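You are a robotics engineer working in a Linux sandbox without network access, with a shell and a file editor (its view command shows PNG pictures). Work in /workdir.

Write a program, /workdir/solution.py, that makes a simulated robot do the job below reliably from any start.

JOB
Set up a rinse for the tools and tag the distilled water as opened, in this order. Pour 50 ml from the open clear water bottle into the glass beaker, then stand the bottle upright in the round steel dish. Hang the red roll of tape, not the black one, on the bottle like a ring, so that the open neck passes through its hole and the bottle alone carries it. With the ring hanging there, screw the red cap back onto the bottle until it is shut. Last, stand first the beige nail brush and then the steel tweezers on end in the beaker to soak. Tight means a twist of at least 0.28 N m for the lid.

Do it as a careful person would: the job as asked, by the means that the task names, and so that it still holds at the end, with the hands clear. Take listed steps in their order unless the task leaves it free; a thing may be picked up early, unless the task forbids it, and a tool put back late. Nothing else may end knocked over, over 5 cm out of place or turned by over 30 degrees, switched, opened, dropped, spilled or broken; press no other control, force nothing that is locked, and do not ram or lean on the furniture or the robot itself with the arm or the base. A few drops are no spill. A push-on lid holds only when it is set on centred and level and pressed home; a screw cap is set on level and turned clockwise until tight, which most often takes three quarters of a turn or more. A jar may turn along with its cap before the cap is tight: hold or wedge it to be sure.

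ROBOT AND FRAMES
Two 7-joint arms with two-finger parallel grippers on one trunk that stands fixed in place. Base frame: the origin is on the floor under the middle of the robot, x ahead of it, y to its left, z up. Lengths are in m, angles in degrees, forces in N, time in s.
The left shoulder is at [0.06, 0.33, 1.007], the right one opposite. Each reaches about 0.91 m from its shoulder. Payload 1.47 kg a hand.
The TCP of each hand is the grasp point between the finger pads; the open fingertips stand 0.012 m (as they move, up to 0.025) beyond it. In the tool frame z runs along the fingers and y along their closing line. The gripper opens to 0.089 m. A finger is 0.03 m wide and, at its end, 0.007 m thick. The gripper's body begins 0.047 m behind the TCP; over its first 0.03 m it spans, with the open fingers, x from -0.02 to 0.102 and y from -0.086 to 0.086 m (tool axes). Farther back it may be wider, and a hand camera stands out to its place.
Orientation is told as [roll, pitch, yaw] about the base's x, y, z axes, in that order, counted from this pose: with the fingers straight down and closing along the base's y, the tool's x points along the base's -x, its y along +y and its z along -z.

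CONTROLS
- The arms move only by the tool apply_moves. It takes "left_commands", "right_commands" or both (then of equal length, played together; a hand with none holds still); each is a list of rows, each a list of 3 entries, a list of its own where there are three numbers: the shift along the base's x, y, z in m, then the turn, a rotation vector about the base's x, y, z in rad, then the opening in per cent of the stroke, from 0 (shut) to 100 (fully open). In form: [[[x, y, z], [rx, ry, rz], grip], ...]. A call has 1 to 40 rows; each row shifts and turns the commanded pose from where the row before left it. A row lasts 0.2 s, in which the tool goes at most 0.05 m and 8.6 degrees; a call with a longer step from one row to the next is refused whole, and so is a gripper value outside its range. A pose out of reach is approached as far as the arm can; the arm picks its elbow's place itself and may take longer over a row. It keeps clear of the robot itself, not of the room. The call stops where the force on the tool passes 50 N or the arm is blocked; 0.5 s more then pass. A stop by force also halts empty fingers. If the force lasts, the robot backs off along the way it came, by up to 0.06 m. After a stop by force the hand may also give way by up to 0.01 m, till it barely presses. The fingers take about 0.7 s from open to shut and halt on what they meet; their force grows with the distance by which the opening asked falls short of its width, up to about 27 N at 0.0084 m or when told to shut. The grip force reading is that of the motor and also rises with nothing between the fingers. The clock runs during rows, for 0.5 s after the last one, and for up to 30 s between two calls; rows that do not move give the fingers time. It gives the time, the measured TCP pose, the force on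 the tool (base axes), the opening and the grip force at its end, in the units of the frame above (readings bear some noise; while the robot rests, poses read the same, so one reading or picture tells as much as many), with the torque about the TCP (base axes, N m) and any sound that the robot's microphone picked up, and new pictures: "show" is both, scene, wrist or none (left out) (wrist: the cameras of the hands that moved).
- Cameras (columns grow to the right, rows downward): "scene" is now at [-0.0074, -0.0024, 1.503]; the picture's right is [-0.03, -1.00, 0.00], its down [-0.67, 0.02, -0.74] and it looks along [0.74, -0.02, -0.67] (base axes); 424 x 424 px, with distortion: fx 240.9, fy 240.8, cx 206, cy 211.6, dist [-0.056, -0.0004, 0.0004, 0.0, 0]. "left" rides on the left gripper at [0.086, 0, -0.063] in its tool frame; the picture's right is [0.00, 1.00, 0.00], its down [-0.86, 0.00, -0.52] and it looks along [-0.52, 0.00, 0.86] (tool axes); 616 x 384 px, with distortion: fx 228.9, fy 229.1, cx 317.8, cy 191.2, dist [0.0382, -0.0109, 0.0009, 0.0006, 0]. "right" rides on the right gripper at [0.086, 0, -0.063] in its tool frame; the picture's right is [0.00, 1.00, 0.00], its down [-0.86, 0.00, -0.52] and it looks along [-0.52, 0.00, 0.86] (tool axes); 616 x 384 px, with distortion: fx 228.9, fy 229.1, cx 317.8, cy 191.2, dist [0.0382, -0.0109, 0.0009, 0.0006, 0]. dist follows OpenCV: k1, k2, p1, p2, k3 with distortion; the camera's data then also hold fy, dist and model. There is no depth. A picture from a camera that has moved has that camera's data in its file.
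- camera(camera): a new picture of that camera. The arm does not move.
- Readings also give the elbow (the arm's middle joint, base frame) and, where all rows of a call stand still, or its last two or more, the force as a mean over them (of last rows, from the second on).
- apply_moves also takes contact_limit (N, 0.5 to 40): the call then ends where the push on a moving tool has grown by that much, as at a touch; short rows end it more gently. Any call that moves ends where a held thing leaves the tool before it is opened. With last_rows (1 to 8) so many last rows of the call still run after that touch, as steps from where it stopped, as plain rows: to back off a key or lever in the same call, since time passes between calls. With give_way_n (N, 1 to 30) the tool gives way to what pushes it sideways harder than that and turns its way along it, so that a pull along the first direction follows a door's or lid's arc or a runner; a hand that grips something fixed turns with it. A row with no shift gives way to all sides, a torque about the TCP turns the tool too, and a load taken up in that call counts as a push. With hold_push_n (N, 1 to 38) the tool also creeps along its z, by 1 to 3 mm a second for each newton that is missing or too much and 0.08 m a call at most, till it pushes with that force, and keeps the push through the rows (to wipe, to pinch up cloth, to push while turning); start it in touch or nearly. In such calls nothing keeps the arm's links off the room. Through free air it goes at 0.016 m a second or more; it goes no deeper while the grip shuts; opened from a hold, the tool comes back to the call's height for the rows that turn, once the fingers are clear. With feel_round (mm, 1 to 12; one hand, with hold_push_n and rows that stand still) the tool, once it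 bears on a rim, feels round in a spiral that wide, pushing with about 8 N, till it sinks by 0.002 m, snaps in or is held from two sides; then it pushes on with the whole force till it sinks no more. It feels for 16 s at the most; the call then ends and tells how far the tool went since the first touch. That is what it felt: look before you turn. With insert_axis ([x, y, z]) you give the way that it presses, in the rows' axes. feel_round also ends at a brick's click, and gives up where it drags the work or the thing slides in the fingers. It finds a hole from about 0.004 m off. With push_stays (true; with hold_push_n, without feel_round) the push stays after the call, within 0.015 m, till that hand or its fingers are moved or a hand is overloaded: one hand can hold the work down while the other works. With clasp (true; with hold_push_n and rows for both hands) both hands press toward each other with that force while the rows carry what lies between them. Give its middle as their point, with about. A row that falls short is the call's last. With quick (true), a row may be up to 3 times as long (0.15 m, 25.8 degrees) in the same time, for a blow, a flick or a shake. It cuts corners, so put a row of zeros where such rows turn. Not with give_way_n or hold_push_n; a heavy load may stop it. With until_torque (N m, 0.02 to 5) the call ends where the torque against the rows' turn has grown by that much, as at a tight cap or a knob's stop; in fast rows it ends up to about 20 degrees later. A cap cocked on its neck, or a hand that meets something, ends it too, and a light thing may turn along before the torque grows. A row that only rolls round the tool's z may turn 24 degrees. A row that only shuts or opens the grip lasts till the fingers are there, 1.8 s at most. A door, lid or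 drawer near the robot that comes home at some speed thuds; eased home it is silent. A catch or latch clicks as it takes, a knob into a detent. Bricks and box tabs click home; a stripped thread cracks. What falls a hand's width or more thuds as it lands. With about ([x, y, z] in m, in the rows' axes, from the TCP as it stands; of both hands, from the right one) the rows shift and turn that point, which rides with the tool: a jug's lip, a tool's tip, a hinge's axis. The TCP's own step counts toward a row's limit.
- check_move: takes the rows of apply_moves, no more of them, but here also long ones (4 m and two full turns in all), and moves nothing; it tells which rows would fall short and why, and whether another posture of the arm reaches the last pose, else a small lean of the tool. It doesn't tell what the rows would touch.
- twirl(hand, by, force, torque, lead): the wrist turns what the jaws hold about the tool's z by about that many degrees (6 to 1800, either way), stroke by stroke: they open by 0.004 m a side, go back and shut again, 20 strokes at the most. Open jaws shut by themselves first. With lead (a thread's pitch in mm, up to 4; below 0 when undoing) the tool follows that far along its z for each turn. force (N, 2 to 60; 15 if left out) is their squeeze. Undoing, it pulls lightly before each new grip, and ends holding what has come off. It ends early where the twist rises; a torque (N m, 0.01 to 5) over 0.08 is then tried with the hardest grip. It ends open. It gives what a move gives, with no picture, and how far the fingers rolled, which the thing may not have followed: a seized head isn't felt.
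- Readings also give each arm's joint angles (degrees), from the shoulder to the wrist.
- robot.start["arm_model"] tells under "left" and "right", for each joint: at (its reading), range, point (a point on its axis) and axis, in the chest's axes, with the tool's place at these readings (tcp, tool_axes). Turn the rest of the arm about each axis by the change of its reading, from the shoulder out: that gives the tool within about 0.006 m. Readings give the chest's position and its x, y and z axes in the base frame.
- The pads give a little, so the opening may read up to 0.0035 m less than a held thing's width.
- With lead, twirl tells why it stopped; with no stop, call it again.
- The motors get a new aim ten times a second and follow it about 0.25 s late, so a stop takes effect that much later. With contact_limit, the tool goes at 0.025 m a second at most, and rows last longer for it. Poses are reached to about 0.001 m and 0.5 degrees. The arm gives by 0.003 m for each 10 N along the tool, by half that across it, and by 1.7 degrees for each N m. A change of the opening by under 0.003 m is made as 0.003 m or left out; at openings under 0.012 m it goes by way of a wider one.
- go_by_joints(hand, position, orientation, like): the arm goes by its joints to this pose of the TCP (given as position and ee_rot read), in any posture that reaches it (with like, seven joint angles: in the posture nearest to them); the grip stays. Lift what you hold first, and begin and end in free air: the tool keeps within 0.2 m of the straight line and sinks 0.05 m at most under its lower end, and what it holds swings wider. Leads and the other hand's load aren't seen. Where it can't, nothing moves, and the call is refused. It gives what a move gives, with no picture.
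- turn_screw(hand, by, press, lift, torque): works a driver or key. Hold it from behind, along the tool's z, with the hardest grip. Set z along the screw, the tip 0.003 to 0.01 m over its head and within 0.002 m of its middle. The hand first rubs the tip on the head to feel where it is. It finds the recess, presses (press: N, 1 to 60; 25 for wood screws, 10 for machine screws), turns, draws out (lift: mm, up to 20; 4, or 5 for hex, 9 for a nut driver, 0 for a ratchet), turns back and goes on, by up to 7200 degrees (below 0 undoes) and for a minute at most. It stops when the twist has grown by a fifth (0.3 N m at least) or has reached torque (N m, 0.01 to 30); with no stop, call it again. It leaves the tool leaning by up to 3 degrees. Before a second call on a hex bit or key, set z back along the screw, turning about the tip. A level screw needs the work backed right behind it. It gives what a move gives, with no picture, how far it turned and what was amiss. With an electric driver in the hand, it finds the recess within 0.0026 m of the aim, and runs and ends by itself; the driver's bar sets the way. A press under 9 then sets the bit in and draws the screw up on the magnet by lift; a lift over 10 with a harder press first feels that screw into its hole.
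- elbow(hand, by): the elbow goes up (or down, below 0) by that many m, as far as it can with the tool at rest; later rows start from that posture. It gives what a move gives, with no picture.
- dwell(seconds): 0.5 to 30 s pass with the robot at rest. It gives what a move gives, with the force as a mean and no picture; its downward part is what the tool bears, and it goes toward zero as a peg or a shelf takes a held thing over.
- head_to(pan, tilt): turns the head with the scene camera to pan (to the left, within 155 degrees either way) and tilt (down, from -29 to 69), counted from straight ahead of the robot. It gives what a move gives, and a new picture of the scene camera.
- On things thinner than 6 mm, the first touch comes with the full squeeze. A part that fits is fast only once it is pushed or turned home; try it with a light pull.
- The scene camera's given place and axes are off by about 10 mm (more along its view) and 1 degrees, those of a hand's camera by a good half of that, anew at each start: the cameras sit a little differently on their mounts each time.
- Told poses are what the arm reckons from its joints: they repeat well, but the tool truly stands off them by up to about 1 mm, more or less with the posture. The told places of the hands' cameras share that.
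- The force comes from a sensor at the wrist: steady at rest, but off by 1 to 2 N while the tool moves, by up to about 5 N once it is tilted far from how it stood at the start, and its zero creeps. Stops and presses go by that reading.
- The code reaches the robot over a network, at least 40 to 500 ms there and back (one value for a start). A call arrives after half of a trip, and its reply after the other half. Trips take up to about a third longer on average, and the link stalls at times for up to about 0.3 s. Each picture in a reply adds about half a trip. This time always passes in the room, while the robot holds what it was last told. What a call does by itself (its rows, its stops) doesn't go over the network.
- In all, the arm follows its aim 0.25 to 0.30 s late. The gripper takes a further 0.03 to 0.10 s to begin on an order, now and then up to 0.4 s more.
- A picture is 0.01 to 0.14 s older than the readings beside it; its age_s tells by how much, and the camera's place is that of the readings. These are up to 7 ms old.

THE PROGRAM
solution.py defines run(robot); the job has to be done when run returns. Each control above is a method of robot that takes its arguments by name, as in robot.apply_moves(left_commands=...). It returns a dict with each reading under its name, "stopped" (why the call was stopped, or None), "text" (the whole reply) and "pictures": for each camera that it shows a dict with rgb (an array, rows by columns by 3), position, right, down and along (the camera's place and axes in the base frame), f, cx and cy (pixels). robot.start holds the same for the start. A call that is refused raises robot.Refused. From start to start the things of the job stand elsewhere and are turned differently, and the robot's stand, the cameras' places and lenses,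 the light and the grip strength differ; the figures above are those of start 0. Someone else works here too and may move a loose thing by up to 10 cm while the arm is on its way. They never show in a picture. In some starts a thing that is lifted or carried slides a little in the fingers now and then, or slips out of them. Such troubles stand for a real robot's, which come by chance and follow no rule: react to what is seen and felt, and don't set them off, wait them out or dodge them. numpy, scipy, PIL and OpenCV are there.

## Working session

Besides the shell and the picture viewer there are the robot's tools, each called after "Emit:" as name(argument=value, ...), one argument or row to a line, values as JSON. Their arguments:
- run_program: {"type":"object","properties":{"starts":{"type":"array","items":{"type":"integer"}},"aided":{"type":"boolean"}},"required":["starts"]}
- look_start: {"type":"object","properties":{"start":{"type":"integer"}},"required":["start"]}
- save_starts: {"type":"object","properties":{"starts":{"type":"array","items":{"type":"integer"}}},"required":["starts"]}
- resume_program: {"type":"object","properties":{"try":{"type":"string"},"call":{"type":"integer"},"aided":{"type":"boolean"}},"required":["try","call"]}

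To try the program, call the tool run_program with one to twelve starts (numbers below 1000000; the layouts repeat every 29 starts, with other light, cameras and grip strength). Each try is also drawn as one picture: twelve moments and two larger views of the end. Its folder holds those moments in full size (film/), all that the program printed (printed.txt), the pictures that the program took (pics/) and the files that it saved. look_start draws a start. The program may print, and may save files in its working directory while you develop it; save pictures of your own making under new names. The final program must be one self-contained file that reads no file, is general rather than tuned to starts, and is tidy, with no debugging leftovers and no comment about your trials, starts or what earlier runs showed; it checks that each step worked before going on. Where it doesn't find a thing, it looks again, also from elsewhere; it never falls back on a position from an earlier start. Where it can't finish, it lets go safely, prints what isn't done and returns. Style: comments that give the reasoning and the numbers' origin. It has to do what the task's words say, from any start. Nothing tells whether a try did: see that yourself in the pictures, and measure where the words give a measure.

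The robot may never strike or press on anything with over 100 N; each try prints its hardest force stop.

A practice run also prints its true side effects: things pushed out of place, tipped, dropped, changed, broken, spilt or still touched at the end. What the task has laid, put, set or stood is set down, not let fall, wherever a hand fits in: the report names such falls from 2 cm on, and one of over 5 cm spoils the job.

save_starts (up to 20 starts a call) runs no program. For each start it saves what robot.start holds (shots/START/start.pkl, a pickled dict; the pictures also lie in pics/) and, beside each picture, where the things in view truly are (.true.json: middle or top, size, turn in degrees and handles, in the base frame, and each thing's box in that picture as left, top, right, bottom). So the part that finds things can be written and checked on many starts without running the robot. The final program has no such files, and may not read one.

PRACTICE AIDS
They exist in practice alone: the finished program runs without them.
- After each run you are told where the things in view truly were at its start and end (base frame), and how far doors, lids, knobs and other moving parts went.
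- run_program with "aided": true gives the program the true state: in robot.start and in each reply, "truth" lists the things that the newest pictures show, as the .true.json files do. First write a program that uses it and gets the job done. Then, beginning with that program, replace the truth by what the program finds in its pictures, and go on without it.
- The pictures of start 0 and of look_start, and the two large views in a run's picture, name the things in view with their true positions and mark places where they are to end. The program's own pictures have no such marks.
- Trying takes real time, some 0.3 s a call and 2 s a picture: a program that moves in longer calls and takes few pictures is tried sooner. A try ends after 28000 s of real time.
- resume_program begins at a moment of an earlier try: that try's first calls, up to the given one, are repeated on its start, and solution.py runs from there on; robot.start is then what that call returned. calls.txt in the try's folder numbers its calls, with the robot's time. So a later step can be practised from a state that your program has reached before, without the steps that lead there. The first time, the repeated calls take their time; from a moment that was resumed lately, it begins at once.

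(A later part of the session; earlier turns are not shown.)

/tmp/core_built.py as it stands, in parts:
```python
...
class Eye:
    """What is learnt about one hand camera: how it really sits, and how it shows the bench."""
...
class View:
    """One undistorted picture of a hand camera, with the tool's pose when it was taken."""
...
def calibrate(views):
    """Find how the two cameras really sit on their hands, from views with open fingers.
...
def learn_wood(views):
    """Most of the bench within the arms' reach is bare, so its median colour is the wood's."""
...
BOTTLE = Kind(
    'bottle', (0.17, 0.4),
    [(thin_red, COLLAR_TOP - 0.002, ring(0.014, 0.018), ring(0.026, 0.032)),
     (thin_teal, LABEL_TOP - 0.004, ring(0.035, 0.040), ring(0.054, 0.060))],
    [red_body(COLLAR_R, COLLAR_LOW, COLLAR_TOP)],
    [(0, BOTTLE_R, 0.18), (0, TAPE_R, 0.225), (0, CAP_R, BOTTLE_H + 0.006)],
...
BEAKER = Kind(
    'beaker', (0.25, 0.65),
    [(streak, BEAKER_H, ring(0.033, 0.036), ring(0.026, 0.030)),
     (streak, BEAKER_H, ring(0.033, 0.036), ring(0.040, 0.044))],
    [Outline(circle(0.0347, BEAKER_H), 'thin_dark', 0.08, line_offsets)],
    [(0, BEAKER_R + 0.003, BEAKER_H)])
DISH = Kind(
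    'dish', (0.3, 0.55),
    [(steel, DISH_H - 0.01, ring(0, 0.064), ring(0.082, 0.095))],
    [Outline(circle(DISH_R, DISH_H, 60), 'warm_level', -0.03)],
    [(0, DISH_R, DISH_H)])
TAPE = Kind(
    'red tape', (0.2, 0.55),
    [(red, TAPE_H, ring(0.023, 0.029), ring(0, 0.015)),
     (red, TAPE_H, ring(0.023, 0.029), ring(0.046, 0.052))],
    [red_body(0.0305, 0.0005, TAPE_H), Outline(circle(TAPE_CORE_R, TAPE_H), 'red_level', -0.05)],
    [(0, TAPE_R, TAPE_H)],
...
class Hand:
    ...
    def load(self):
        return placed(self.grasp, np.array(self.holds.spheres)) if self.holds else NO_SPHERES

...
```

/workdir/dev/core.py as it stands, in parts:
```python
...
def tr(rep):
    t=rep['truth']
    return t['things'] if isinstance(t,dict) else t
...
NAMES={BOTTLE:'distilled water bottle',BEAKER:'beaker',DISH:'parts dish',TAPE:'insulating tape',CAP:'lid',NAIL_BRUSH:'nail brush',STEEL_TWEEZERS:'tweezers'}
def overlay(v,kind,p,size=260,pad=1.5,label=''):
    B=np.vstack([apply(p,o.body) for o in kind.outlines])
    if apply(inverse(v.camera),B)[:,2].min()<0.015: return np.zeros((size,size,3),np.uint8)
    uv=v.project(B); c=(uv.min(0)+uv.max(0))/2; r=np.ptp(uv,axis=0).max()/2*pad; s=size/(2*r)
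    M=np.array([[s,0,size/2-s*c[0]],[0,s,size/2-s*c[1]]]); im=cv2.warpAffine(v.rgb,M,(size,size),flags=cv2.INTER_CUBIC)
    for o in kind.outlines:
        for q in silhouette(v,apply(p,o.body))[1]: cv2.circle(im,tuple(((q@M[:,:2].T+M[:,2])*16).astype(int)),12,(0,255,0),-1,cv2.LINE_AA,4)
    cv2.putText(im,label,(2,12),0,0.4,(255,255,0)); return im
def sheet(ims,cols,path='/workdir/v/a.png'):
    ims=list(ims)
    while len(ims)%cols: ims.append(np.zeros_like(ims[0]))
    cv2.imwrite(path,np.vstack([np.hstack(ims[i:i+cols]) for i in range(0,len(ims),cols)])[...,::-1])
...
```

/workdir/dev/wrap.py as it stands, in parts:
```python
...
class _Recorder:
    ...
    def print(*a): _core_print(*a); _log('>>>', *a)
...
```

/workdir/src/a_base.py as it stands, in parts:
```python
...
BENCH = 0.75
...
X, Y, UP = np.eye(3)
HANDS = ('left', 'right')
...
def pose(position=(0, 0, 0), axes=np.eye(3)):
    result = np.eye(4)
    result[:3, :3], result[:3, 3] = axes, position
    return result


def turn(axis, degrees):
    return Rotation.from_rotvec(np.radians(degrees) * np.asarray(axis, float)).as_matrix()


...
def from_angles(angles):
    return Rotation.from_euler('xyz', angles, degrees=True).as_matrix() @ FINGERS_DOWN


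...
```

Emit:
run_program(
  starts=[116,109,113,101],
  aided=true,
)

```text
start 116: the program ran to its end; ended at 58 s after 40 calls; force stops 0; side effects: none; picture: runs/010_start116/film.png
truly, at the start (base frame, m): distilled water bottle middle [0.656, 0.072, 0.871], turned 106.0 degrees; lab beaker middle [0.59, -0.234, 0.797], turned 161.0 degrees; parts dish top [0.665, 0.22, 0.764], turned -90.0 degrees; insulating tape middle [0.529, 0.31, 0.759], turned -80.0 degrees; nail brush middle [0.573, -0.352, 0.767], turned -148.0 degrees; beaker top [0.588, -0.233, 0.754], turned 161.0 degrees; tweezers middle [0.646, -0.481, 0.754], turned 177.0 degrees
truly, at the end (base frame, m): distilled water bottle middle [0.656, 0.072, 0.871], turned 106.0 degrees; lab beaker middle [0.59, -0.234, 0.797], turned 161.0 degrees; parts dish top [0.665, 0.22, 0.764], turned -90.0 degrees; insulating tape middle [0.529, 0.31, 0.759], turned -80.0 degrees; nail brush middle [0.573, -0.352, 0.767], turned -148.0 degrees; beaker top [0.588, -0.233, 0.754], turned 161.0 degrees; tweezers middle [0.646, -0.481, 0.754], turned 177.0 degrees; lid middle [0.57, 0.12, 0.761], turned -90.0 degrees; memory chip middle [0.779, 0.011, 0.753], turned -102.0 degrees; memory chip middle [0.784, 0.062, 0.753], turned -66.0 degrees; steel parts dish middle [0.665, 0.22, 0.771], turned -90.0 degrees; solder wick middle [0.795, 0.114, 0.754], turned -115.0 degrees; memory chip middle [0.822, 0.038, 0.753], turned -128.0 degrees; circuit board middle [0.806, 0.178, 0.76], turned -114.0 degrees; memory chip middle [0.866, 0.016, 0.753], turned -27.0 degrees; copy socket jaw middle [0.869, -0.073, 0.79], slid to 0.0 (shut 0.0, open 0.005)
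truly, parts that move: soldering station switch turns from 0 (shut) to 44 (open) degrees: -0 at the start, -0 to -0 on the way, -0 at the end; copy socket lever turns from 0 (shut) to 80 (open) degrees: 0 at the start, 0 to 0 on the way, 0 at the end; copy socket jaw slides from 0 (shut) to 5 (open) mm: 0 at the start, 0 to 0 on the way, 0 at the end; tester dial turns from 0 (shut) to 180 (open) degrees: 0 at the start, 0 to 0 on the way, 0 at the end; first charger bay spring slides from 0 (shut) to 4 (open) mm: -0 at the start, -0 to -0 on the way, -0 at the end; second charger bay spring slides from 0 (shut) to 4 (open) mm: -0 at the start, -0 to -0 on the way, -0 at the end; eraser timer dial turns from 0 (shut) to 270 (open) degrees: 0 at the start, 0 to 0 on the way, 0 at the end; check button slides from 0 (shut) to 3 (open) mm: -0 at the start, -0 to -0 on the way, -0 at the end
pour 50 ml into the beaker: the bottle has moved
pour 50 ml into the beaker: the bottle has moved
pour 50 ml into the beaker: the bottle is not where it was
pour 50 ml into the beaker: the bottle is not where it was
not done: pour 50 ml into the beaker; stand the bottle in the dish; hang the red tape on the bottle; screw the cap on; stand the nail brush in the beaker; stand the tweezers in the beaker; take the hands away

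start 109: the program ran to its end; ended at 152 s after 80 calls; force stops 0; side effects: bottle tipped; bottle is still touched; picture: runs/010_start109/film.png
truly, at the start (base frame, m): distilled water bottle middle [0.485, -0.033, 0.871], turned 68.0 degrees; lab beaker middle [0.545, -0.28, 0.797], turned -51.0 degrees; parts dish top [0.615, 0.17, 0.764], turned -90.0 degrees; insulating tape middle [0.575, 0.309, 0.759], turned -91.0 degrees; nail brush middle [0.535, -0.427, 0.767], turned 109.0 degrees; beaker top [0.546, -0.281, 0.754], turned -51.0 degrees; tweezers middle [0.52, -0.15, 0.754], turned 25.0 degrees
truly, at the end (base frame, m): distilled water bottle middle [0.387, -0.196, 0.88], turned 71.0 degrees; lab beaker middle [0.505, -0.23, 0.797], turned -51.0 degrees; parts dish top [0.615, 0.17, 0.764], turned -90.0 degrees; insulating tape middle [0.575, 0.309, 0.759], turned -91.0 degrees; nail brush middle [0.535, -0.427, 0.767], turned 109.0 degrees; beaker top [0.506, -0.231, 0.754], turned -51.0 degrees; tweezers middle [0.52, -0.15, 0.754], turned 25.0 degrees; lid middle [0.52, 0.07, 0.761], turned -90.0 degrees; insulating tape middle [0.575, 0.41, 0.759], turned -90.0 degrees; tester bay spring middle [0.766, -0.24, 0.784], slid to -0.0 (shut 0.0, open 0.004); soldering iron middle [0.773, 0.372, 0.788], turned -90.0 degrees; memory chip middle [0.729, -0.039, 0.753], turned -102.0 degrees; iron stand middle [0.772, 0.367, 0.773], turned -90.0 degrees; memory chip middle [0.734, 0.012, 0.753], turned -66.0 degrees; copy socket lever middle [0.817, -0.154, 0.804], turned to 0.0 degrees (shut 0.0, open 80.0); memory chip middle [0.772, -0.012, 0.753], turned -128.0 degrees
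truly, parts that move: soldering station switch turns from 0 (shut) to 44 (open) degrees: -0 at the start, -0 to -0 on the way, -0 at the end; temperature dial turns from 0 (shut) to 270 (open) degrees: 0 at the start, 0 to 0 on the way, 0 at the end; copy socket jaw slides from 0 (shut) to 5 (open) mm: 0 at the start, 0 to 0 on the way, 0 at the end; write button slides from 0 (shut) to 3 (open) mm: -0 at the start, -0 to -0 on the way, -0 at the end; tester dial turns from 0 (shut) to 180 (open) degrees: 0 at the start, 0 to 0 on the way, 0 at the end; tester bay spring slides from 0 (shut) to 4 (open) mm: -0 at the start, -0 to -0 on the way, -0 at the end; fume fan switch turns from 0 (shut) to 44 (open) degrees: -0 at the start, -0 to -0 on the way, -0 at the end; second charger bay spring slides from 0 (shut) to 4 (open) mm: -0 at the start, -0 to -0 on the way, -0 at the end
pour 50 ml into the beaker: the beaker is not where it was
pour 50 ml into the beaker: the beaker is not where it was
pour 50 ml into the beaker: the beaker is not where it was
pour 50 ml into the beaker: the beaker is not where it was
not done: pour 50 ml into the beaker; stand the bottle in the dish; hang the red tape on the bottle; screw the cap on; stand the nail brush in the beaker; stand the tweezers in the beaker; take the hands away

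start 113: the program ran to its end; ended at 147 s after 89 calls; force stops 0; side effects: bottle is still touched; picture: runs/010_start113/film.png
truly, at the start (base frame, m): distilled water bottle middle [0.584, -0.106, 0.871], turned 11.0 degrees; lab beaker middle [0.765, -0.353, 0.797], turned -99.0 degrees; parts dish top [0.631, 0.218, 0.764], turned 118.0 degrees; insulating tape middle [0.708, 0.514, 0.759], turned -133.0 degrees; nail brush middle [0.722, -0.485, 0.767], turned 88.0 degrees; beaker top [0.765, -0.355, 0.754], turned -99.0 degrees; tweezers middle [0.598, -0.368, 0.754], turned -56.0 degrees
truly, at the end (base frame, m): distilled water bottle middle [0.562, -0.437, 1.082], turned 22.0 degrees; lab beaker middle [0.765, -0.353, 0.797], turned -99.0 degrees; parts dish top [0.631, 0.218, 0.764], turned 118.0 degrees; insulating tape middle [0.708, 0.514, 0.759], turned -133.0 degrees; nail brush middle [0.722, -0.485, 0.767], turned 88.0 degrees; beaker top [0.765, -0.355, 0.754], turned -99.0 degrees; tweezers middle [0.598, -0.368, 0.754], turned -56.0 degrees; insulating tape middle [0.675, 0.41, 0.759], turned -90.0 degrees; soldering iron middle [0.873, 0.372, 0.788], turned -90.0 degrees; soldering station switch middle [0.937, 0.496, 0.82], turned to -0.0 degrees (shut 0.0, open 44.0); temperature dial middle [0.938, 0.516, 0.781], turned to 0.0 degrees (shut 0.0, open 270.0); iron stand middle [0.872, 0.367, 0.773], turned -90.0 degrees; iron cord middle [0.948, 0.601, 0.755]; soldering station middle [1.01, 0.538, 0.799], turned -90.0 degrees; brass wool pot middle [0.98, 0.425, 0.767], turned -90.0 degrees; steel parts dish middle [0.631, 0.218, 0.771], turned 118.0 degrees
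truly, parts that move: copy socket jaw slides from 0 (shut) to 5 (open) mm: 0 at the start, 0 to 0 on the way, 0 at the end; tester bay spring slides from 0 (shut) to 4 (open) mm: -0 at the start, -0 to -0 on the way, -0 at the end; copy socket lever turns from 0 (shut) to 80 (open) degrees: 0 at the start, 0 to 0 on the way, 0 at the end; tester dial turns from 0 (shut) to 180 (open) degrees: 0 at the start, 0 to 0 on the way, 0 at the end; first charger bay spring slides from 0 (shut) to 4 (open) mm: -0 at the start, -0 to -0 on the way, -0 at the end; second charger bay spring slides from 0 (shut) to 4 (open) mm: -0 at the start, -0 to -0 on the way, -0 at the end; write button slides from 0 (shut) to 3 (open) mm: -0 at the start, -0 to -0 on the way, -0 at the end; temperature dial turns from 0 (shut) to 270 (open) degrees: 0 at the start, 0 to 0 on the way, 0 at the end
pour 50 ml into the beaker: the beaker is not where it was
pour 50 ml into the beaker: the beaker is nowhere to be seen
pour 50 ml into the beaker: the beaker is nowhere to be seen
pour 50 ml into the beaker: the beaker is nowhere to be seen
not done: pour 50 ml into the beaker; stand the bottle in the dish; hang the red tape on the bottle; screw the cap on; stand the nail brush in the beaker; stand the tweezers in the beaker; take the hands away

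start 101: the program ran to its end; ended at 117 s after 66 calls; force stops 0; side effects: bottle tipped; bottle is still touched; picture: runs/010_start101/film.png
truly, at the start (base frame, m): distilled water bottle middle [0.642, 0.099, 0.871], turned -175.0 degrees; lab beaker middle [0.527, 0.069, 0.797], turned 91.0 degrees; parts dish top [0.665, 0.27, 0.764], turned -90.0 degrees; insulating tape middle [0.53, 0.361, 0.759], turned -24.0 degrees; nail brush middle [0.651, -0.319, 0.767], turned 36.0 degrees; tweezers middle [0.69, -0.01, 0.754], turned 0.0 degrees; lid middle [0.57, 0.17, 0.761], turned -90.0 degrees
truly, at the end (base frame, m): distilled water bottle middle [0.422, 0.003, 0.939], turned -125.0 degrees; lab beaker middle [0.527, 0.069, 0.797], turned 91.0 degrees; parts dish top [0.665, 0.27, 0.764], turned -90.0 degrees; insulating tape middle [0.53, 0.361, 0.759], turned -24.0 degrees; nail brush middle [0.651, -0.319, 0.767], turned 36.0 degrees; beaker top [0.527, 0.071, 0.754], turned 91.0 degrees; tweezers middle [0.69, -0.01, 0.754], turned 0.0 degrees; lid middle [0.57, 0.17, 0.761], turned -90.0 degrees; insulating tape middle [0.625, 0.51, 0.759], turned -90.0 degrees; steel parts dish middle [0.665, 0.27, 0.771], turned -90.0 degrees; memory chip middle [0.779, 0.061, 0.753], turned -102.0 degrees; soldering iron middle [0.823, 0.472, 0.788], turned -90.0 degrees; memory chip middle [0.784, 0.112, 0.753], turned -66.0 degrees; tester bay spring middle [0.816, -0.14, 0.784], slid to -0.0 (shut 0.0, open 0.004); iron stand middle [0.822, 0.467, 0.773], turned -90.0 degrees; circuit board middle [0.806, 0.318, 0.76], turned -86.0 degrees
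truly, parts that move: tester dial turns from 0 (shut) to 180 (open) degrees: 0 at the start, 0 to 0 on the way, 0 at the end; copy socket jaw slides from 0 (shut) to 5 (open) mm: 0 at the start, 0 to 0 on the way, 0 at the end; check button slides from 0 (shut) to 3 (open) mm: -0 at the start, -0 to -0 on the way, -0 at the end; copy socket lever turns from 0 (shut) to 80 (open) degrees: 0 at the start, 0 to 0 on the way, 0 at the end; eraser timer dial turns from 0 (shut) to 270 (open) degrees: 0 at the start, 0 to 0 on the way, 0 at the end; write button slides from 0 (shut) to 3 (open) mm: -0 at the start, -0 to -0 on the way, -0 at the end; tester bay spring slides from 0 (shut) to 4 (open) mm: -0 at the start, -0 to -0 on the way, -0 at the end
pour 50 ml into the beaker: the beaker is not where it was
pour 50 ml into the beaker: the beaker is not where it was
pour 50 ml into the beaker: the beaker is not where it was
pour 50 ml into the beaker: the beaker is not where it was
not done: pour 50 ml into the beaker; stand the bottle in the dish; hang the red tape on the bottle; screw the cap on; stand the nail brush in the beaker; stand the tweezers in the beaker; take the hands away
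```

```bash
cd /workdir; sed -n '5,200p' runs/010_start116/log.txt | cut -c1-170 | head -62; echo; grep -v dwell runs/010_start109/log.txt | sed -n '30,85p' | cut -c1-170
```

```text
      TRUE red tape (529.0,310.0,759.0) -> (625.0,460.0,759.0) yaw -90.0 tilt 0
3 8.2 survey l (580.1,199.8,1080.2) x^90.1 w88.7 F[0.2,-0.2,-0.6] q[36,25,-20,67,-10,101,-149]
      TRUE red tape (625.0,460.0,759.0) -> (529.0,310.0,759.0) yaw -80.0 tilt 0
      TRUE red tape (529.0,310.0,759.0) -> (625.0,460.0,759.0) yaw -90.0 tilt 0
4 10.5 survey l (519.9,139.9,1100.1) x^90.1 w88.7 F[0.0,0.1,-0.1] q[37,4,-15,90,1,86,-158]
      TRUE red tape (625.0,460.0,759.0) -> (529.0,310.0,759.0) yaw -80.0 tilt 0
      cand bottle [0.5, 0.18, 0.11]
      fit bottle 0.71 at (657.0,71.4,871.5) lean 0.0 d(1.0,-0.6,-0.0) err (1.0,-0.6,0.5)
      fit bottle 0.20 at (673.7,200.6,871.5) lean 0.0 d(-4.3,0.6,-0.0) err (17.7,128.6,0.5)
      cand beaker [0.54, 0.21, 0.15]
      fit beaker 0.88 at (588.6,-235.0,845.0) lean 0.0 d(0.6,-1.0,-0.0) err (0.6,-2.0,91.0)
      cand dish [0.87, 0.59, 0.46]
      fit dish 0.87 at (665.9,220.2,770.0) lean 0.0 d(-6.1,-1.8,0.0) err (0.9,0.2,6.0)
      fit dish 0.21 at (859.5,-325.7,770.0) lean 0.0 d(1.5,0.3,-0.0) err (194.5,-545.7,6.0)
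      fit dish 0.10 at (803.2,395.3,770.0) lean 0.0 d(1.2,-0.7,0.0) err (138.2,175.3,6.0)
      cand red tape [0.74, 0.2, 0.16]
      fit red tape 0.99 at (530.3,309.6,759.5) lean 0.0 d(0.3,1.6,-0.0) err (1.3,-0.4,0.5)
      cand cap [0.75, 0.27, 0.25]
      fit cap 0.99 at (571.5,119.1,761.0) lean 0.0 d(1.5,1.1,-0.0) err (1.5,-0.9,-0.0)
      cand nail brush [0.64, 0.27, 0.25]
      fit nail brush 0.88 at (574.0,-353.7,767.0) lean 0.0 d(2.0,-1.7,-0.0) err (1.0,-1.7,-0.0)
      fit nail brush 0.43 at (599.4,-337.6,767.0) lean 0.0 d(-6.6,-7.6,-0.0) err (26.4,14.4,-0.0)
      fit nail brush 0.44 at (545.9,-371.0,767.0) lean 0.0 d(7.9,3.0,-0.0) err (-27.1,-19.0,-0.0)
      cand tweezers [0.94, 0.68, 0.59]
      fit tweezers 0.53 at (647.5,-483.1,754.5) lean 0.0 d(-0.0,0.9,-0.0) err (1.5,-2.1,0.5)
      fit tweezers 0.48 at (783.9,621.3,754.5) lean 0.0 d(-1.6,-0.5,-0.0) err (137.9,1102.3,0.5)
      fit tweezers 0.47 at (823.6,561.7,754.5) lean 0.0 d(-0.5,-0.6,-0.0) err (177.6,1042.7,0.5)
5 0.0 pour/take_bottle/park/go/can_reach 
6 19.5 pour/take_bottle/park/go/move l (560.1,440.5,1099.7) x^89.6 w88.7 F[0.0,-0.1,-0.3] q[15,9,-31,86,5,87,-136]
7 0.0 pour/take_bottle/reach_for/go/can_reach 
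8 23.4 pour/take_bottle/reach_for/go/move r (587.3,-14.4,1020.5) x^0.2 w88.7 F[0.5,-0.5,-0.1] q[58,8,-36,131,146,55,-154]
9 0.0 pour/take_bottle/reach_for/look right
      TRUE red tape (529.0,310.0,759.0) -> (625.0,460.0,759.0) yaw -90.0 tilt 0
      fit bottle 0.56 at (655.3,69.9,871.5) lean 0.0 d(-1.7,-1.5,0.0) err (-0.7,-2.1,0.5)
10 25.2 pour/take_bottle/reach_for/move r (596.5,2.3,930.3) x^0.2 w88.7 F[0.3,0.0,-0.3] q[54,25,-32,130,154,69,-156]
11 0.0 pour/take_bottle/reach_for/look right
      TRUE red tape (625.0,460.0,759.0) -> (529.0,310.0,759.0) yaw -80.0 tilt 0
      fit bottle 0.64 at (653.3,67.0,871.5) lean 0.0 d(-2.0,-2.9,-0.0) err (-2.7,-5.0,0.5)
12 27.3 pour/take_bottle/reach_for/move r (615.5,20.7,889.9) x^0.1 w88.7 F[0.2,0.0,-0.8] q[53,34,-29,123,158,72,-156]
13 0.0 pour/take_bottle/reach_for/look right
      fit bottle 0.14 at (656.7,70.5,871.5) lean 0.0 d(3.4,3.5,0.0) err (0.7,-1.5,0.5)
      cand bottle [0.59, 0.28, 0.21]
      fit bottle 0.14 at (656.7,70.5,871.5) lean 0.0 d(3.4,3.5,0.0) err (0.7,-1.5,0.5)
      fit bottle 0.10 at (699.7,105.9,871.5) lean 0.0 d(14.4,8.9,-0.0) err (43.7,33.9,0.5)
      fit bottle 0.43 at (631.9,34.1,871.5) lean 0.0 d(18.6,27.0,0.0) err (-24.1,-37.9,0.5)
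>>> pour 50 ml into the beaker: the bottle has moved
14 29.4 recover/back_out/move r (587.1,-13.8,1020.8) x^0.1 w88.7 F[0.2,0.3,-1.1] q[55,8,-33,131,146,55,-154]
15 0.0 pour/take_bottle/reach_for/go/can_reach 
16 31.7 pour/take_bottle/reach_for/go/move r (560.9,-50.3,1019.5) x^0.0 w88.7 F[0.3,0.1,-0.8] q[54,1,-35,139,142,56,-156]
17 0.0 pour/take_bottle/reach_for/look right
      TRUE red tape (529.0,310.0,759.0) -> (625.0,460.0,759.0) yaw -90.0 tilt 0
      fit bottle 0.00 at (631.9,34.1,871.5) lean 0.0 d(0.0,0.0,0.0) err (-24.1,-37.9,0.5)
      cand bottle [0.38, 0.05, 0.0]
      fit bottle 0.61 at (655.1,68.9,871.5) lean 0.0 d(1.2,2.8,0.0) err (-0.9,-3.1,0.5)
>>> pour 50 ml into the beaker: the bottle has moved
18 32.6 recover/back_out/move r (560.9,-50.4,1019.3) x^0.0 w88.7 F[0.3,0.0,-0.9] q[54,1,-35,139,142,56,-156]
19 0.0 pour/take_bottle/reach_for/go/can_reach 
20 34.1 pour/take_bottle/reach_for/go/move r (584.1,-14.4,1020.4) x^0.3 w88.7 F[0.0,0.0,-0.7] q[55,7,-32,132,146,55,-154]
21 0.0 pour/take_bottle/reach_for/look right
      TRUE red tape (625.0,460.0,759.0) -> (529.0,310.0,759.0) yaw -80.0 tilt 0
      TRUE red tape (529.0,310.0,759.0) -> (625.0,460.0,759.0) yaw -90.0 tilt 0
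      fit bottle 0.59 at (655.6,68.9,871.5) lean 0.0 d(0.5,0.1,0.0) err (-0.4,-3.1,0.5)

      fit tweezers 0.48 at (812.5,639.0,754.5) lean 0.0 d(-0.0,1.0,0.0) err (292.5,789.0,0.5)
      fit tweezers 0.47 at (768.6,517.6,754.5) lean 0.0 d(0.2,0.2,-0.0) err (248.6,667.6,0.5)
5 0.0 pour/take_bottle/park/go/can_reach 
6 20.0 pour/take_bottle/park/go/move l (560.2,440.8,1099.5) x^89.8 w88.8 F[0.0,-0.1,0.1] q[21,10,-38,86,6,87,-137]
7 0.0 pour/take_bottle/reach_for/go/can_reach 
8 24.2 pour/take_bottle/reach_for/go/move r (447.8,-136.8,1019.2) x^0.3 w88.8 F[0.2,0.2,-3.9] q[46,-18,-49,154,97,68,-145]
9 0.0 pour/take_bottle/reach_for/look right
      TRUE red tape (575.0,309.0,759.0) -> (575.0,410.0,759.0) yaw -90.0 tilt 0
      fit bottle 0.72 at (487.2,-32.2,871.5) lean 0.0 d(1.0,1.8,0.0) err (2.2,0.8,0.5)
10 26.2 pour/take_bottle/reach_for/move r (456.8,-117.7,930.1) x^0.0 w88.8 F[0.2,0.1,-4.5] q[48,11,-50,152,110,91,-157]
11 0.0 pour/take_bottle/reach_for/look right
      TRUE red tape (575.0,410.0,759.0) -> (575.0,309.0,759.0) yaw -91.0 tilt 0
      TRUE red tape (575.0,309.0,759.0) -> (575.0,410.0,759.0) yaw -90.0 tilt 0
      fit bottle 0.59 at (486.9,-30.6,871.5) lean 0.0 d(-0.3,1.7,0.0) err (1.9,2.4,0.5)
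12 27.8 pour/take_bottle/reach_for/move r (466.4,-86.4,889.9) x^0.0 w88.8 F[0.1,0.1,-3.8] q[49,24,-45,148,120,97,-160]
13 0.0 pour/take_bottle/reach_for/look right
      TRUE red tape (575.0,410.0,759.0) -> (575.0,309.0,759.0) yaw -91.0 tilt 0
      TRUE red tape (575.0,309.0,759.0) -> (575.0,410.0,759.0) yaw -90.0 tilt 0
      fit bottle 0.63 at (488.0,-29.0,871.5) lean 0.0 d(1.1,1.5,0.0) err (3.0,4.0,0.5)
14 31.5 pour/take_bottle/reach_for/touch r (488.3,-28.6,890.1) x^0.0 w88.8 F[0.2,0.2,-3.9] q[52,25,-38,142,129,92,-157]
15 32.7 pour/take_bottle/weight/weigh 0.21 3.86
16 33.9 pour/take_bottle/weight/weigh 0.21 3.87
17 35.0 pour/take_bottle/weight/weigh 0.19 3.90
18 36.2 pour/take_bottle/weight/weigh 0.16 3.90
19 37.8 pour/take_bottle/lift/seize/move r (488.2,-29.0,890.2) x^0.0 w71.3 F[-0.1,0.1,-3.8] q[52,25,-38,143,129,91,-157]
20 0.0 pour/take_bottle/lift/look right
      TRUE bottle (485.0,-33.0,871.0) -> (487.0,-32.0,872.0) yaw 68.0 tilt 1
      TRUE red tape (575.0,410.0,759.0) -> (575.0,309.0,759.0) yaw -91.0 tilt 0
      TRUE red tape (575.0,309.0,759.0) -> (575.0,410.0,759.0) yaw -90.0 tilt 0
      fit bottle 0.82 at (483.5,-43.3,870.1) lean 8.9 d(-12.3,-31.4,0.1) err (-3.5,-11.3,-1.9)
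21 40.0 pour/take_bottle/lift/back_out/move r (488.3,-28.7,1010.4) x^0.0 w71.3 F[0.2,0.3,-6.3] q[56,-1,-40,144,119,68,-149]
22 0.0 pour/take_bottle/lift/look right
      TRUE bottle (487.0,-32.0,872.0) -> (487.0,-32.0,992.0) yaw 68.0 tilt 1
      TRUE red tape (575.0,410.0,759.0) -> (575.0,309.0,759.0) yaw -91.0 tilt 0
      TRUE red tape (575.0,309.0,759.0) -> (575.0,410.0,759.0) yaw -90.0 tilt 0
      fit bottle 0.82 at (483.4,-43.4,990.1) lean 9.1 d(-0.3,-0.8,-0.1) err (-3.6,-11.4,-1.9)
23 41.4 pour/take_bottle/weight/weigh 2.34 6.26
24 42.6 pour/take_bottle/weight/weigh 2.40 6.25
25 43.7 pour/take_bottle/weight/weigh 2.44 6.28
26 44.9 pour/take_bottle/weight/weigh 2.36 6.28
27 0.0 pour/go/can_reach 
28 48.4 pour/go/move r (545.5,-350.9,1015.9) x^8.8 w71.3 F[0.0,0.5,-6.5] q[8,41,-52,110,97,136,-141]
29 52.1 pour/move r (463.2,-336.1,949.2) x^69.4 w71.3 F[0.1,0.2,-6.2] q[16,34,-60,133,86,127,-88]
30 0.0 pour/look right
      TRUE bottle (487.0,-32.0,992.0) -> (446.0,-333.0,943.0) yaw 71.0 tilt 70
      TRUE red tape (575.0,410.0,759.0) -> (575.0,309.0,759.0) yaw -91.0 tilt 0
      TRUE red tape (575.0,309.0,759.0) -> (575.0,410.0,759.0) yaw -90.0 tilt 0
      fit bottle 0.84 at (440.9,-343.4,941.9) lean 68.9 d(0.9,0.7,-0.5) err (-5.1,-10.4,-1.1)
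      fit beaker 0.71 at (547.6,-280.3,845.0) lean 0.0 d(0.6,1.9,0.0) err (1.6,0.7,91.0)
31 56.5 pour/move r (446.3,-251.4,881.3) x^89.5 w71.3 F[0.1,0.4,-6.2] q[26,35,-54,143,94,118,-76]
32 0.0 pour/look right
      TRUE bottle (446.0,-333.0,943.0) -> (428.0,-249.0,881.0) yaw 71.0 tilt 90
      TRUE red tape (575.0,410.0,759.0) -> (575.0,309.0,759.0) yaw -91.0 tilt 0
      TRUE red tape (575.0,309.0,759.0) -> (575.0,410.0,759.0) yaw -90.0 tilt 0
      fit bottle 0.89 at (421.7,-260.3,882.1) lean 89.2 d(-1.2,-2.1,0.3) err (-6.3,-11.3,1.1)
      fit beaker 0.47 at (546.6,-280.0,845.0) lean 0.0 d(-1.0,0.3,-0.0) err (0.6,1.0,91.0)?
```

```bash
cd /workdir; cat > dev/rp.py <<'E'
from core import *
class Run:
    def __init__(s,d):
        s.d=d=d if d.startswith('/') else '/workdir/runs/'+d; s.calls=pickle.load(open(d+'/calls.pkl','rb')); s.eyes={h:Eye() for h in HANDS}; s.state=[]; cur={}
        for n,a,r in s.calls:
            if isinstance(r,dict): cur={**cur,**r}
            s.state.append(cur)
        try: cal=pickle.load(open(d+'/cal.pkl','rb'))
        except FileNotFoundError:
            V=[s.view(i,h) for i in range(5) for h in HANDS]; calibrate(V); learn_wood(V); cal={h:(e.mount,e.wood) for h,e in s.eyes.items()}; pickle.dump(cal,open(d+'/cal.pkl','wb'))
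        for h in HANDS: s.eyes[h].mount,s.eyes[h].wood=cal[h]
    def pic(s,i,h): return dict(s.calls[i][2]['pictures'][h],rgb=cv2.imread(f'{s.d}/pics/{i:03d}_{h}.png')[...,::-1].copy())
    def view(s,i,h=None):
        h=h or s.calls[i][1]['camera']; r=s.state[i]
        return View(s.pic(i,h),s.eyes[h],pose(r[h+'_position'],from_angles(r[h+'_ee_rot'])),r[h+'_gripper_width'])
    def looks(s): return [i for i,c in enumerate(s.calls) if c[0]=='camera']
    def truth(s,i,k):
        tt=[t for t in tr(s.calls[i][2]) if t['name']==NAMES[k] and (k is not TAPE or t['size'][0]>0.0615)]
        return tt[0] if tt else None
    def place(s,i,k):
        t=s.truth(i,k)
        if t is None: return None
        c=t.get('centre',t.get('top')); z=t['foot_top_z'][0] if 'foot_top_z' in t and k not in(BEAKER,DISH) else BENCH
        return pose([c[0],c[1],z],turn(UP,t['yaw']*k.long))
E
cd dev; python3 - <<'E'
from rp import *
R=Run('010_start116'); print([(t['size'],t['yaw']) for i in range(5) for t in tr(R.calls[i][2]) if t['name']=='insulating tape'])
print(R.truth(9,BOTTLE)); print([(c[0],list(c[2].keys())) for c in R.calls[5:10] if c[0] in('camera','check_move')])
ims=[overlay(R.view(i),BOTTLE,R.place(i,BOTTLE),390,2.0,str(i)) for i in (9,11,13)]
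R=Run('010_start109'); ims+=[overlay(R.view(i),BOTTLE,R.place(i,BOTTLE),390,1.6,str(i)) for i in (11,13,20)]
R=Run('010_start113'); print(R.looks()); ims+=[overlay(R.view(i),BOTTLE,R.place(i,BOTTLE),390,1.6,str(i)) for i in R.looks()[1:4]]
sheet(ims,3)
E
cd ..; grep -v dwell runs/010_start109/log.txt | grep -v 'red tape' | sed -n '70,100p' | cut -c1-150
```

```text
37 70.2 pour/where/watch/go/move l (422.2,-207.7,897.7) x^115.3 w88.8 F[0.4,0.9,0.0] q[63,25,-5,104,-19,30,-137]
38 0.0 pour/where/watch/look left
      TRUE bottle (428.0,-249.0,881.0) -> (559.0,-440.0,1081.0) yaw 48.0 tilt 9
      cand beaker [0.29, 0.25, 0.23]
      fit beaker 0.23 at (666.1,-95.1,845.0) lean 0.0 d(0.1,0.9,0.0) err (120.1,185.9,91.0)
      fit beaker 0.53 at (548.2,-283.3,845.0) lean 0.0 d(-1.8,0.7,0.0) err (2.2,-2.3,91.0)
39 0.0 pour/where/watch/go/can_reach 
40 72.2 pour/where/watch/go/move l (474.6,-204.6,897.3) x^114.8 w88.8 F[0.3,0.9,-0.2] q[57,30,-3,97,-16,32,-144]
41 0.0 pour/where/watch/look left
      TRUE beaker (546.0,-281.0,754.0) -> (506.0,-231.0,754.0) yaw -51.0 tilt None
      cand beaker [0.35, 0.23, 0.23]
      fit beaker 0.39 at (507.1,-232.5,845.0) lean 0.0 d(1.1,-0.5,0.0) err (1.1,-1.5,91.0)
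42 0.0 pour/where/watch/go/can_reach 
43 74.6 pour/where/watch/go/move l (495.5,-298.5,942.7) x^114.9 w88.8 F[0.0,0.4,0.0] q[40,47,25,65,-21,47,-175]
44 0.0 pour/where/watch/look left
      cand beaker [0.67, 0.26, 0.22]
      fit beaker 0.77 at (506.8,-231.5,845.0) lean 0.0 d(0.8,0.5,0.0) err (0.8,-0.5,91.0)
      fit beaker 0.34 at (651.8,-100.9,845.0) lean 0.0 d(-4.2,-2.9,0.0) err (145.8,130.1,91.0)
45 0.0 pour/park/go/can_reach 
46 80.1 pour/park/go/move l (459.5,480.9,1120.0) x^90.0 w88.8 F[-0.2,0.0,-0.1] q[-10,-9,-10,102,-2,87,-149]
47 0.0 pour/go/can_reach 
48 82.5 pour/go/move r (507.5,-299.0,1016.7) x^9.3 w71.3 F[0.0,0.5,-6.7] q[17,31,-53,123,92,130,-145]
49 86.2 pour/move r (423.8,-285.5,947.9) x^70.3 w71.3 F[0.0,0.3,-6.3] q[27,23,-64,145,84,118,-90]
50 0.0 pour/look right
      TRUE bottle (559.0,-440.0,1081.0) -> (406.0,-283.0,941.0) yaw 71.0 tilt 71
      fit bottle 0.84 at (400.8,-294.8,941.3) lean 70.0 d(0.4,-0.7,0.7) err (-5.2,-11.8,0.3)
      fit beaker 0.74 at (507.5,-230.6,845.0) lean 0.0 d(0.7,1.0,0.0) err (1.5,0.4,91.0)
51 90.6 pour/move r (405.8,-198.8,879.8) x^89.6 w71.3 F[0.0,0.4,-6.3] q[34,27,-54,154,96,111,-79]
52 0.0 pour/look right
      TRUE bottle (406.0,-283.0,941.0) -> (387.0,-196.0,879.0) yaw 71.0 tilt 90
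      fit bottle 0.73 at (382.6,-207.8,879.9) lean 89.3 d(1.8,5.7,-1.2) err (-4.4,-11.8,0.9)[ WARN:0@0.374] global loadsave.cpp:275 findDecoder imread_('/workdir/runs/010_start116/pics/003_left.png'): can't open/read file: check file path/integrity
Traceback (most recent call last):
  File "/workdir/dev/rp.py", line 8, in __init__
    try: cal=pickle.load(open(d+'/cal.pkl','rb'))
                         ~~~~^^^^^^^^^^^^^^^^^^^
FileNotFoundError: [Errno 2] No such file or directory: '/workdir/runs/010_start116/cal.pkl'

During handling of the above exception, another exception occurred:

Traceback (most recent call last):
  File "<stdin>", line 2, in <module>
  File "/workdir/dev/rp.py", line 10, in __init__
    V=[s.view(i,h) for i in range(5) for h in HANDS]; calibrate(V); learn_wood(V); cal={h:(e.mount,e.wood) for h,e in s.eyes.items()}; pickle.dump(cal,open(d+'/cal.pkl','wb'))
       ~~~~~~^^^^^
  File "/workdir/dev/rp.py", line 15, in view
    return View(s.pic(i,h),s.eyes[h],pose(r[h+'_position'],from_angles(r[h+'_ee_rot'])),r[h+'_gripper_width'])
                ~~~~~^^^^^
  File "/workdir/dev/rp.py", line 12, in pic
    def pic(s,i,h): return dict(s.calls[i][2]['pictures'][h],rgb=cv2.imread(f'{s.d}/pics/{i:03d}_{h}.png')[...,::-1].copy())
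                                                                 ~~~~~~~~~~~~~~~~~~~~~~~~~~~~~~~~~~~~~~~~~^^^^^^^^^^
TypeError: 'NoneType' object is not subscriptable
```

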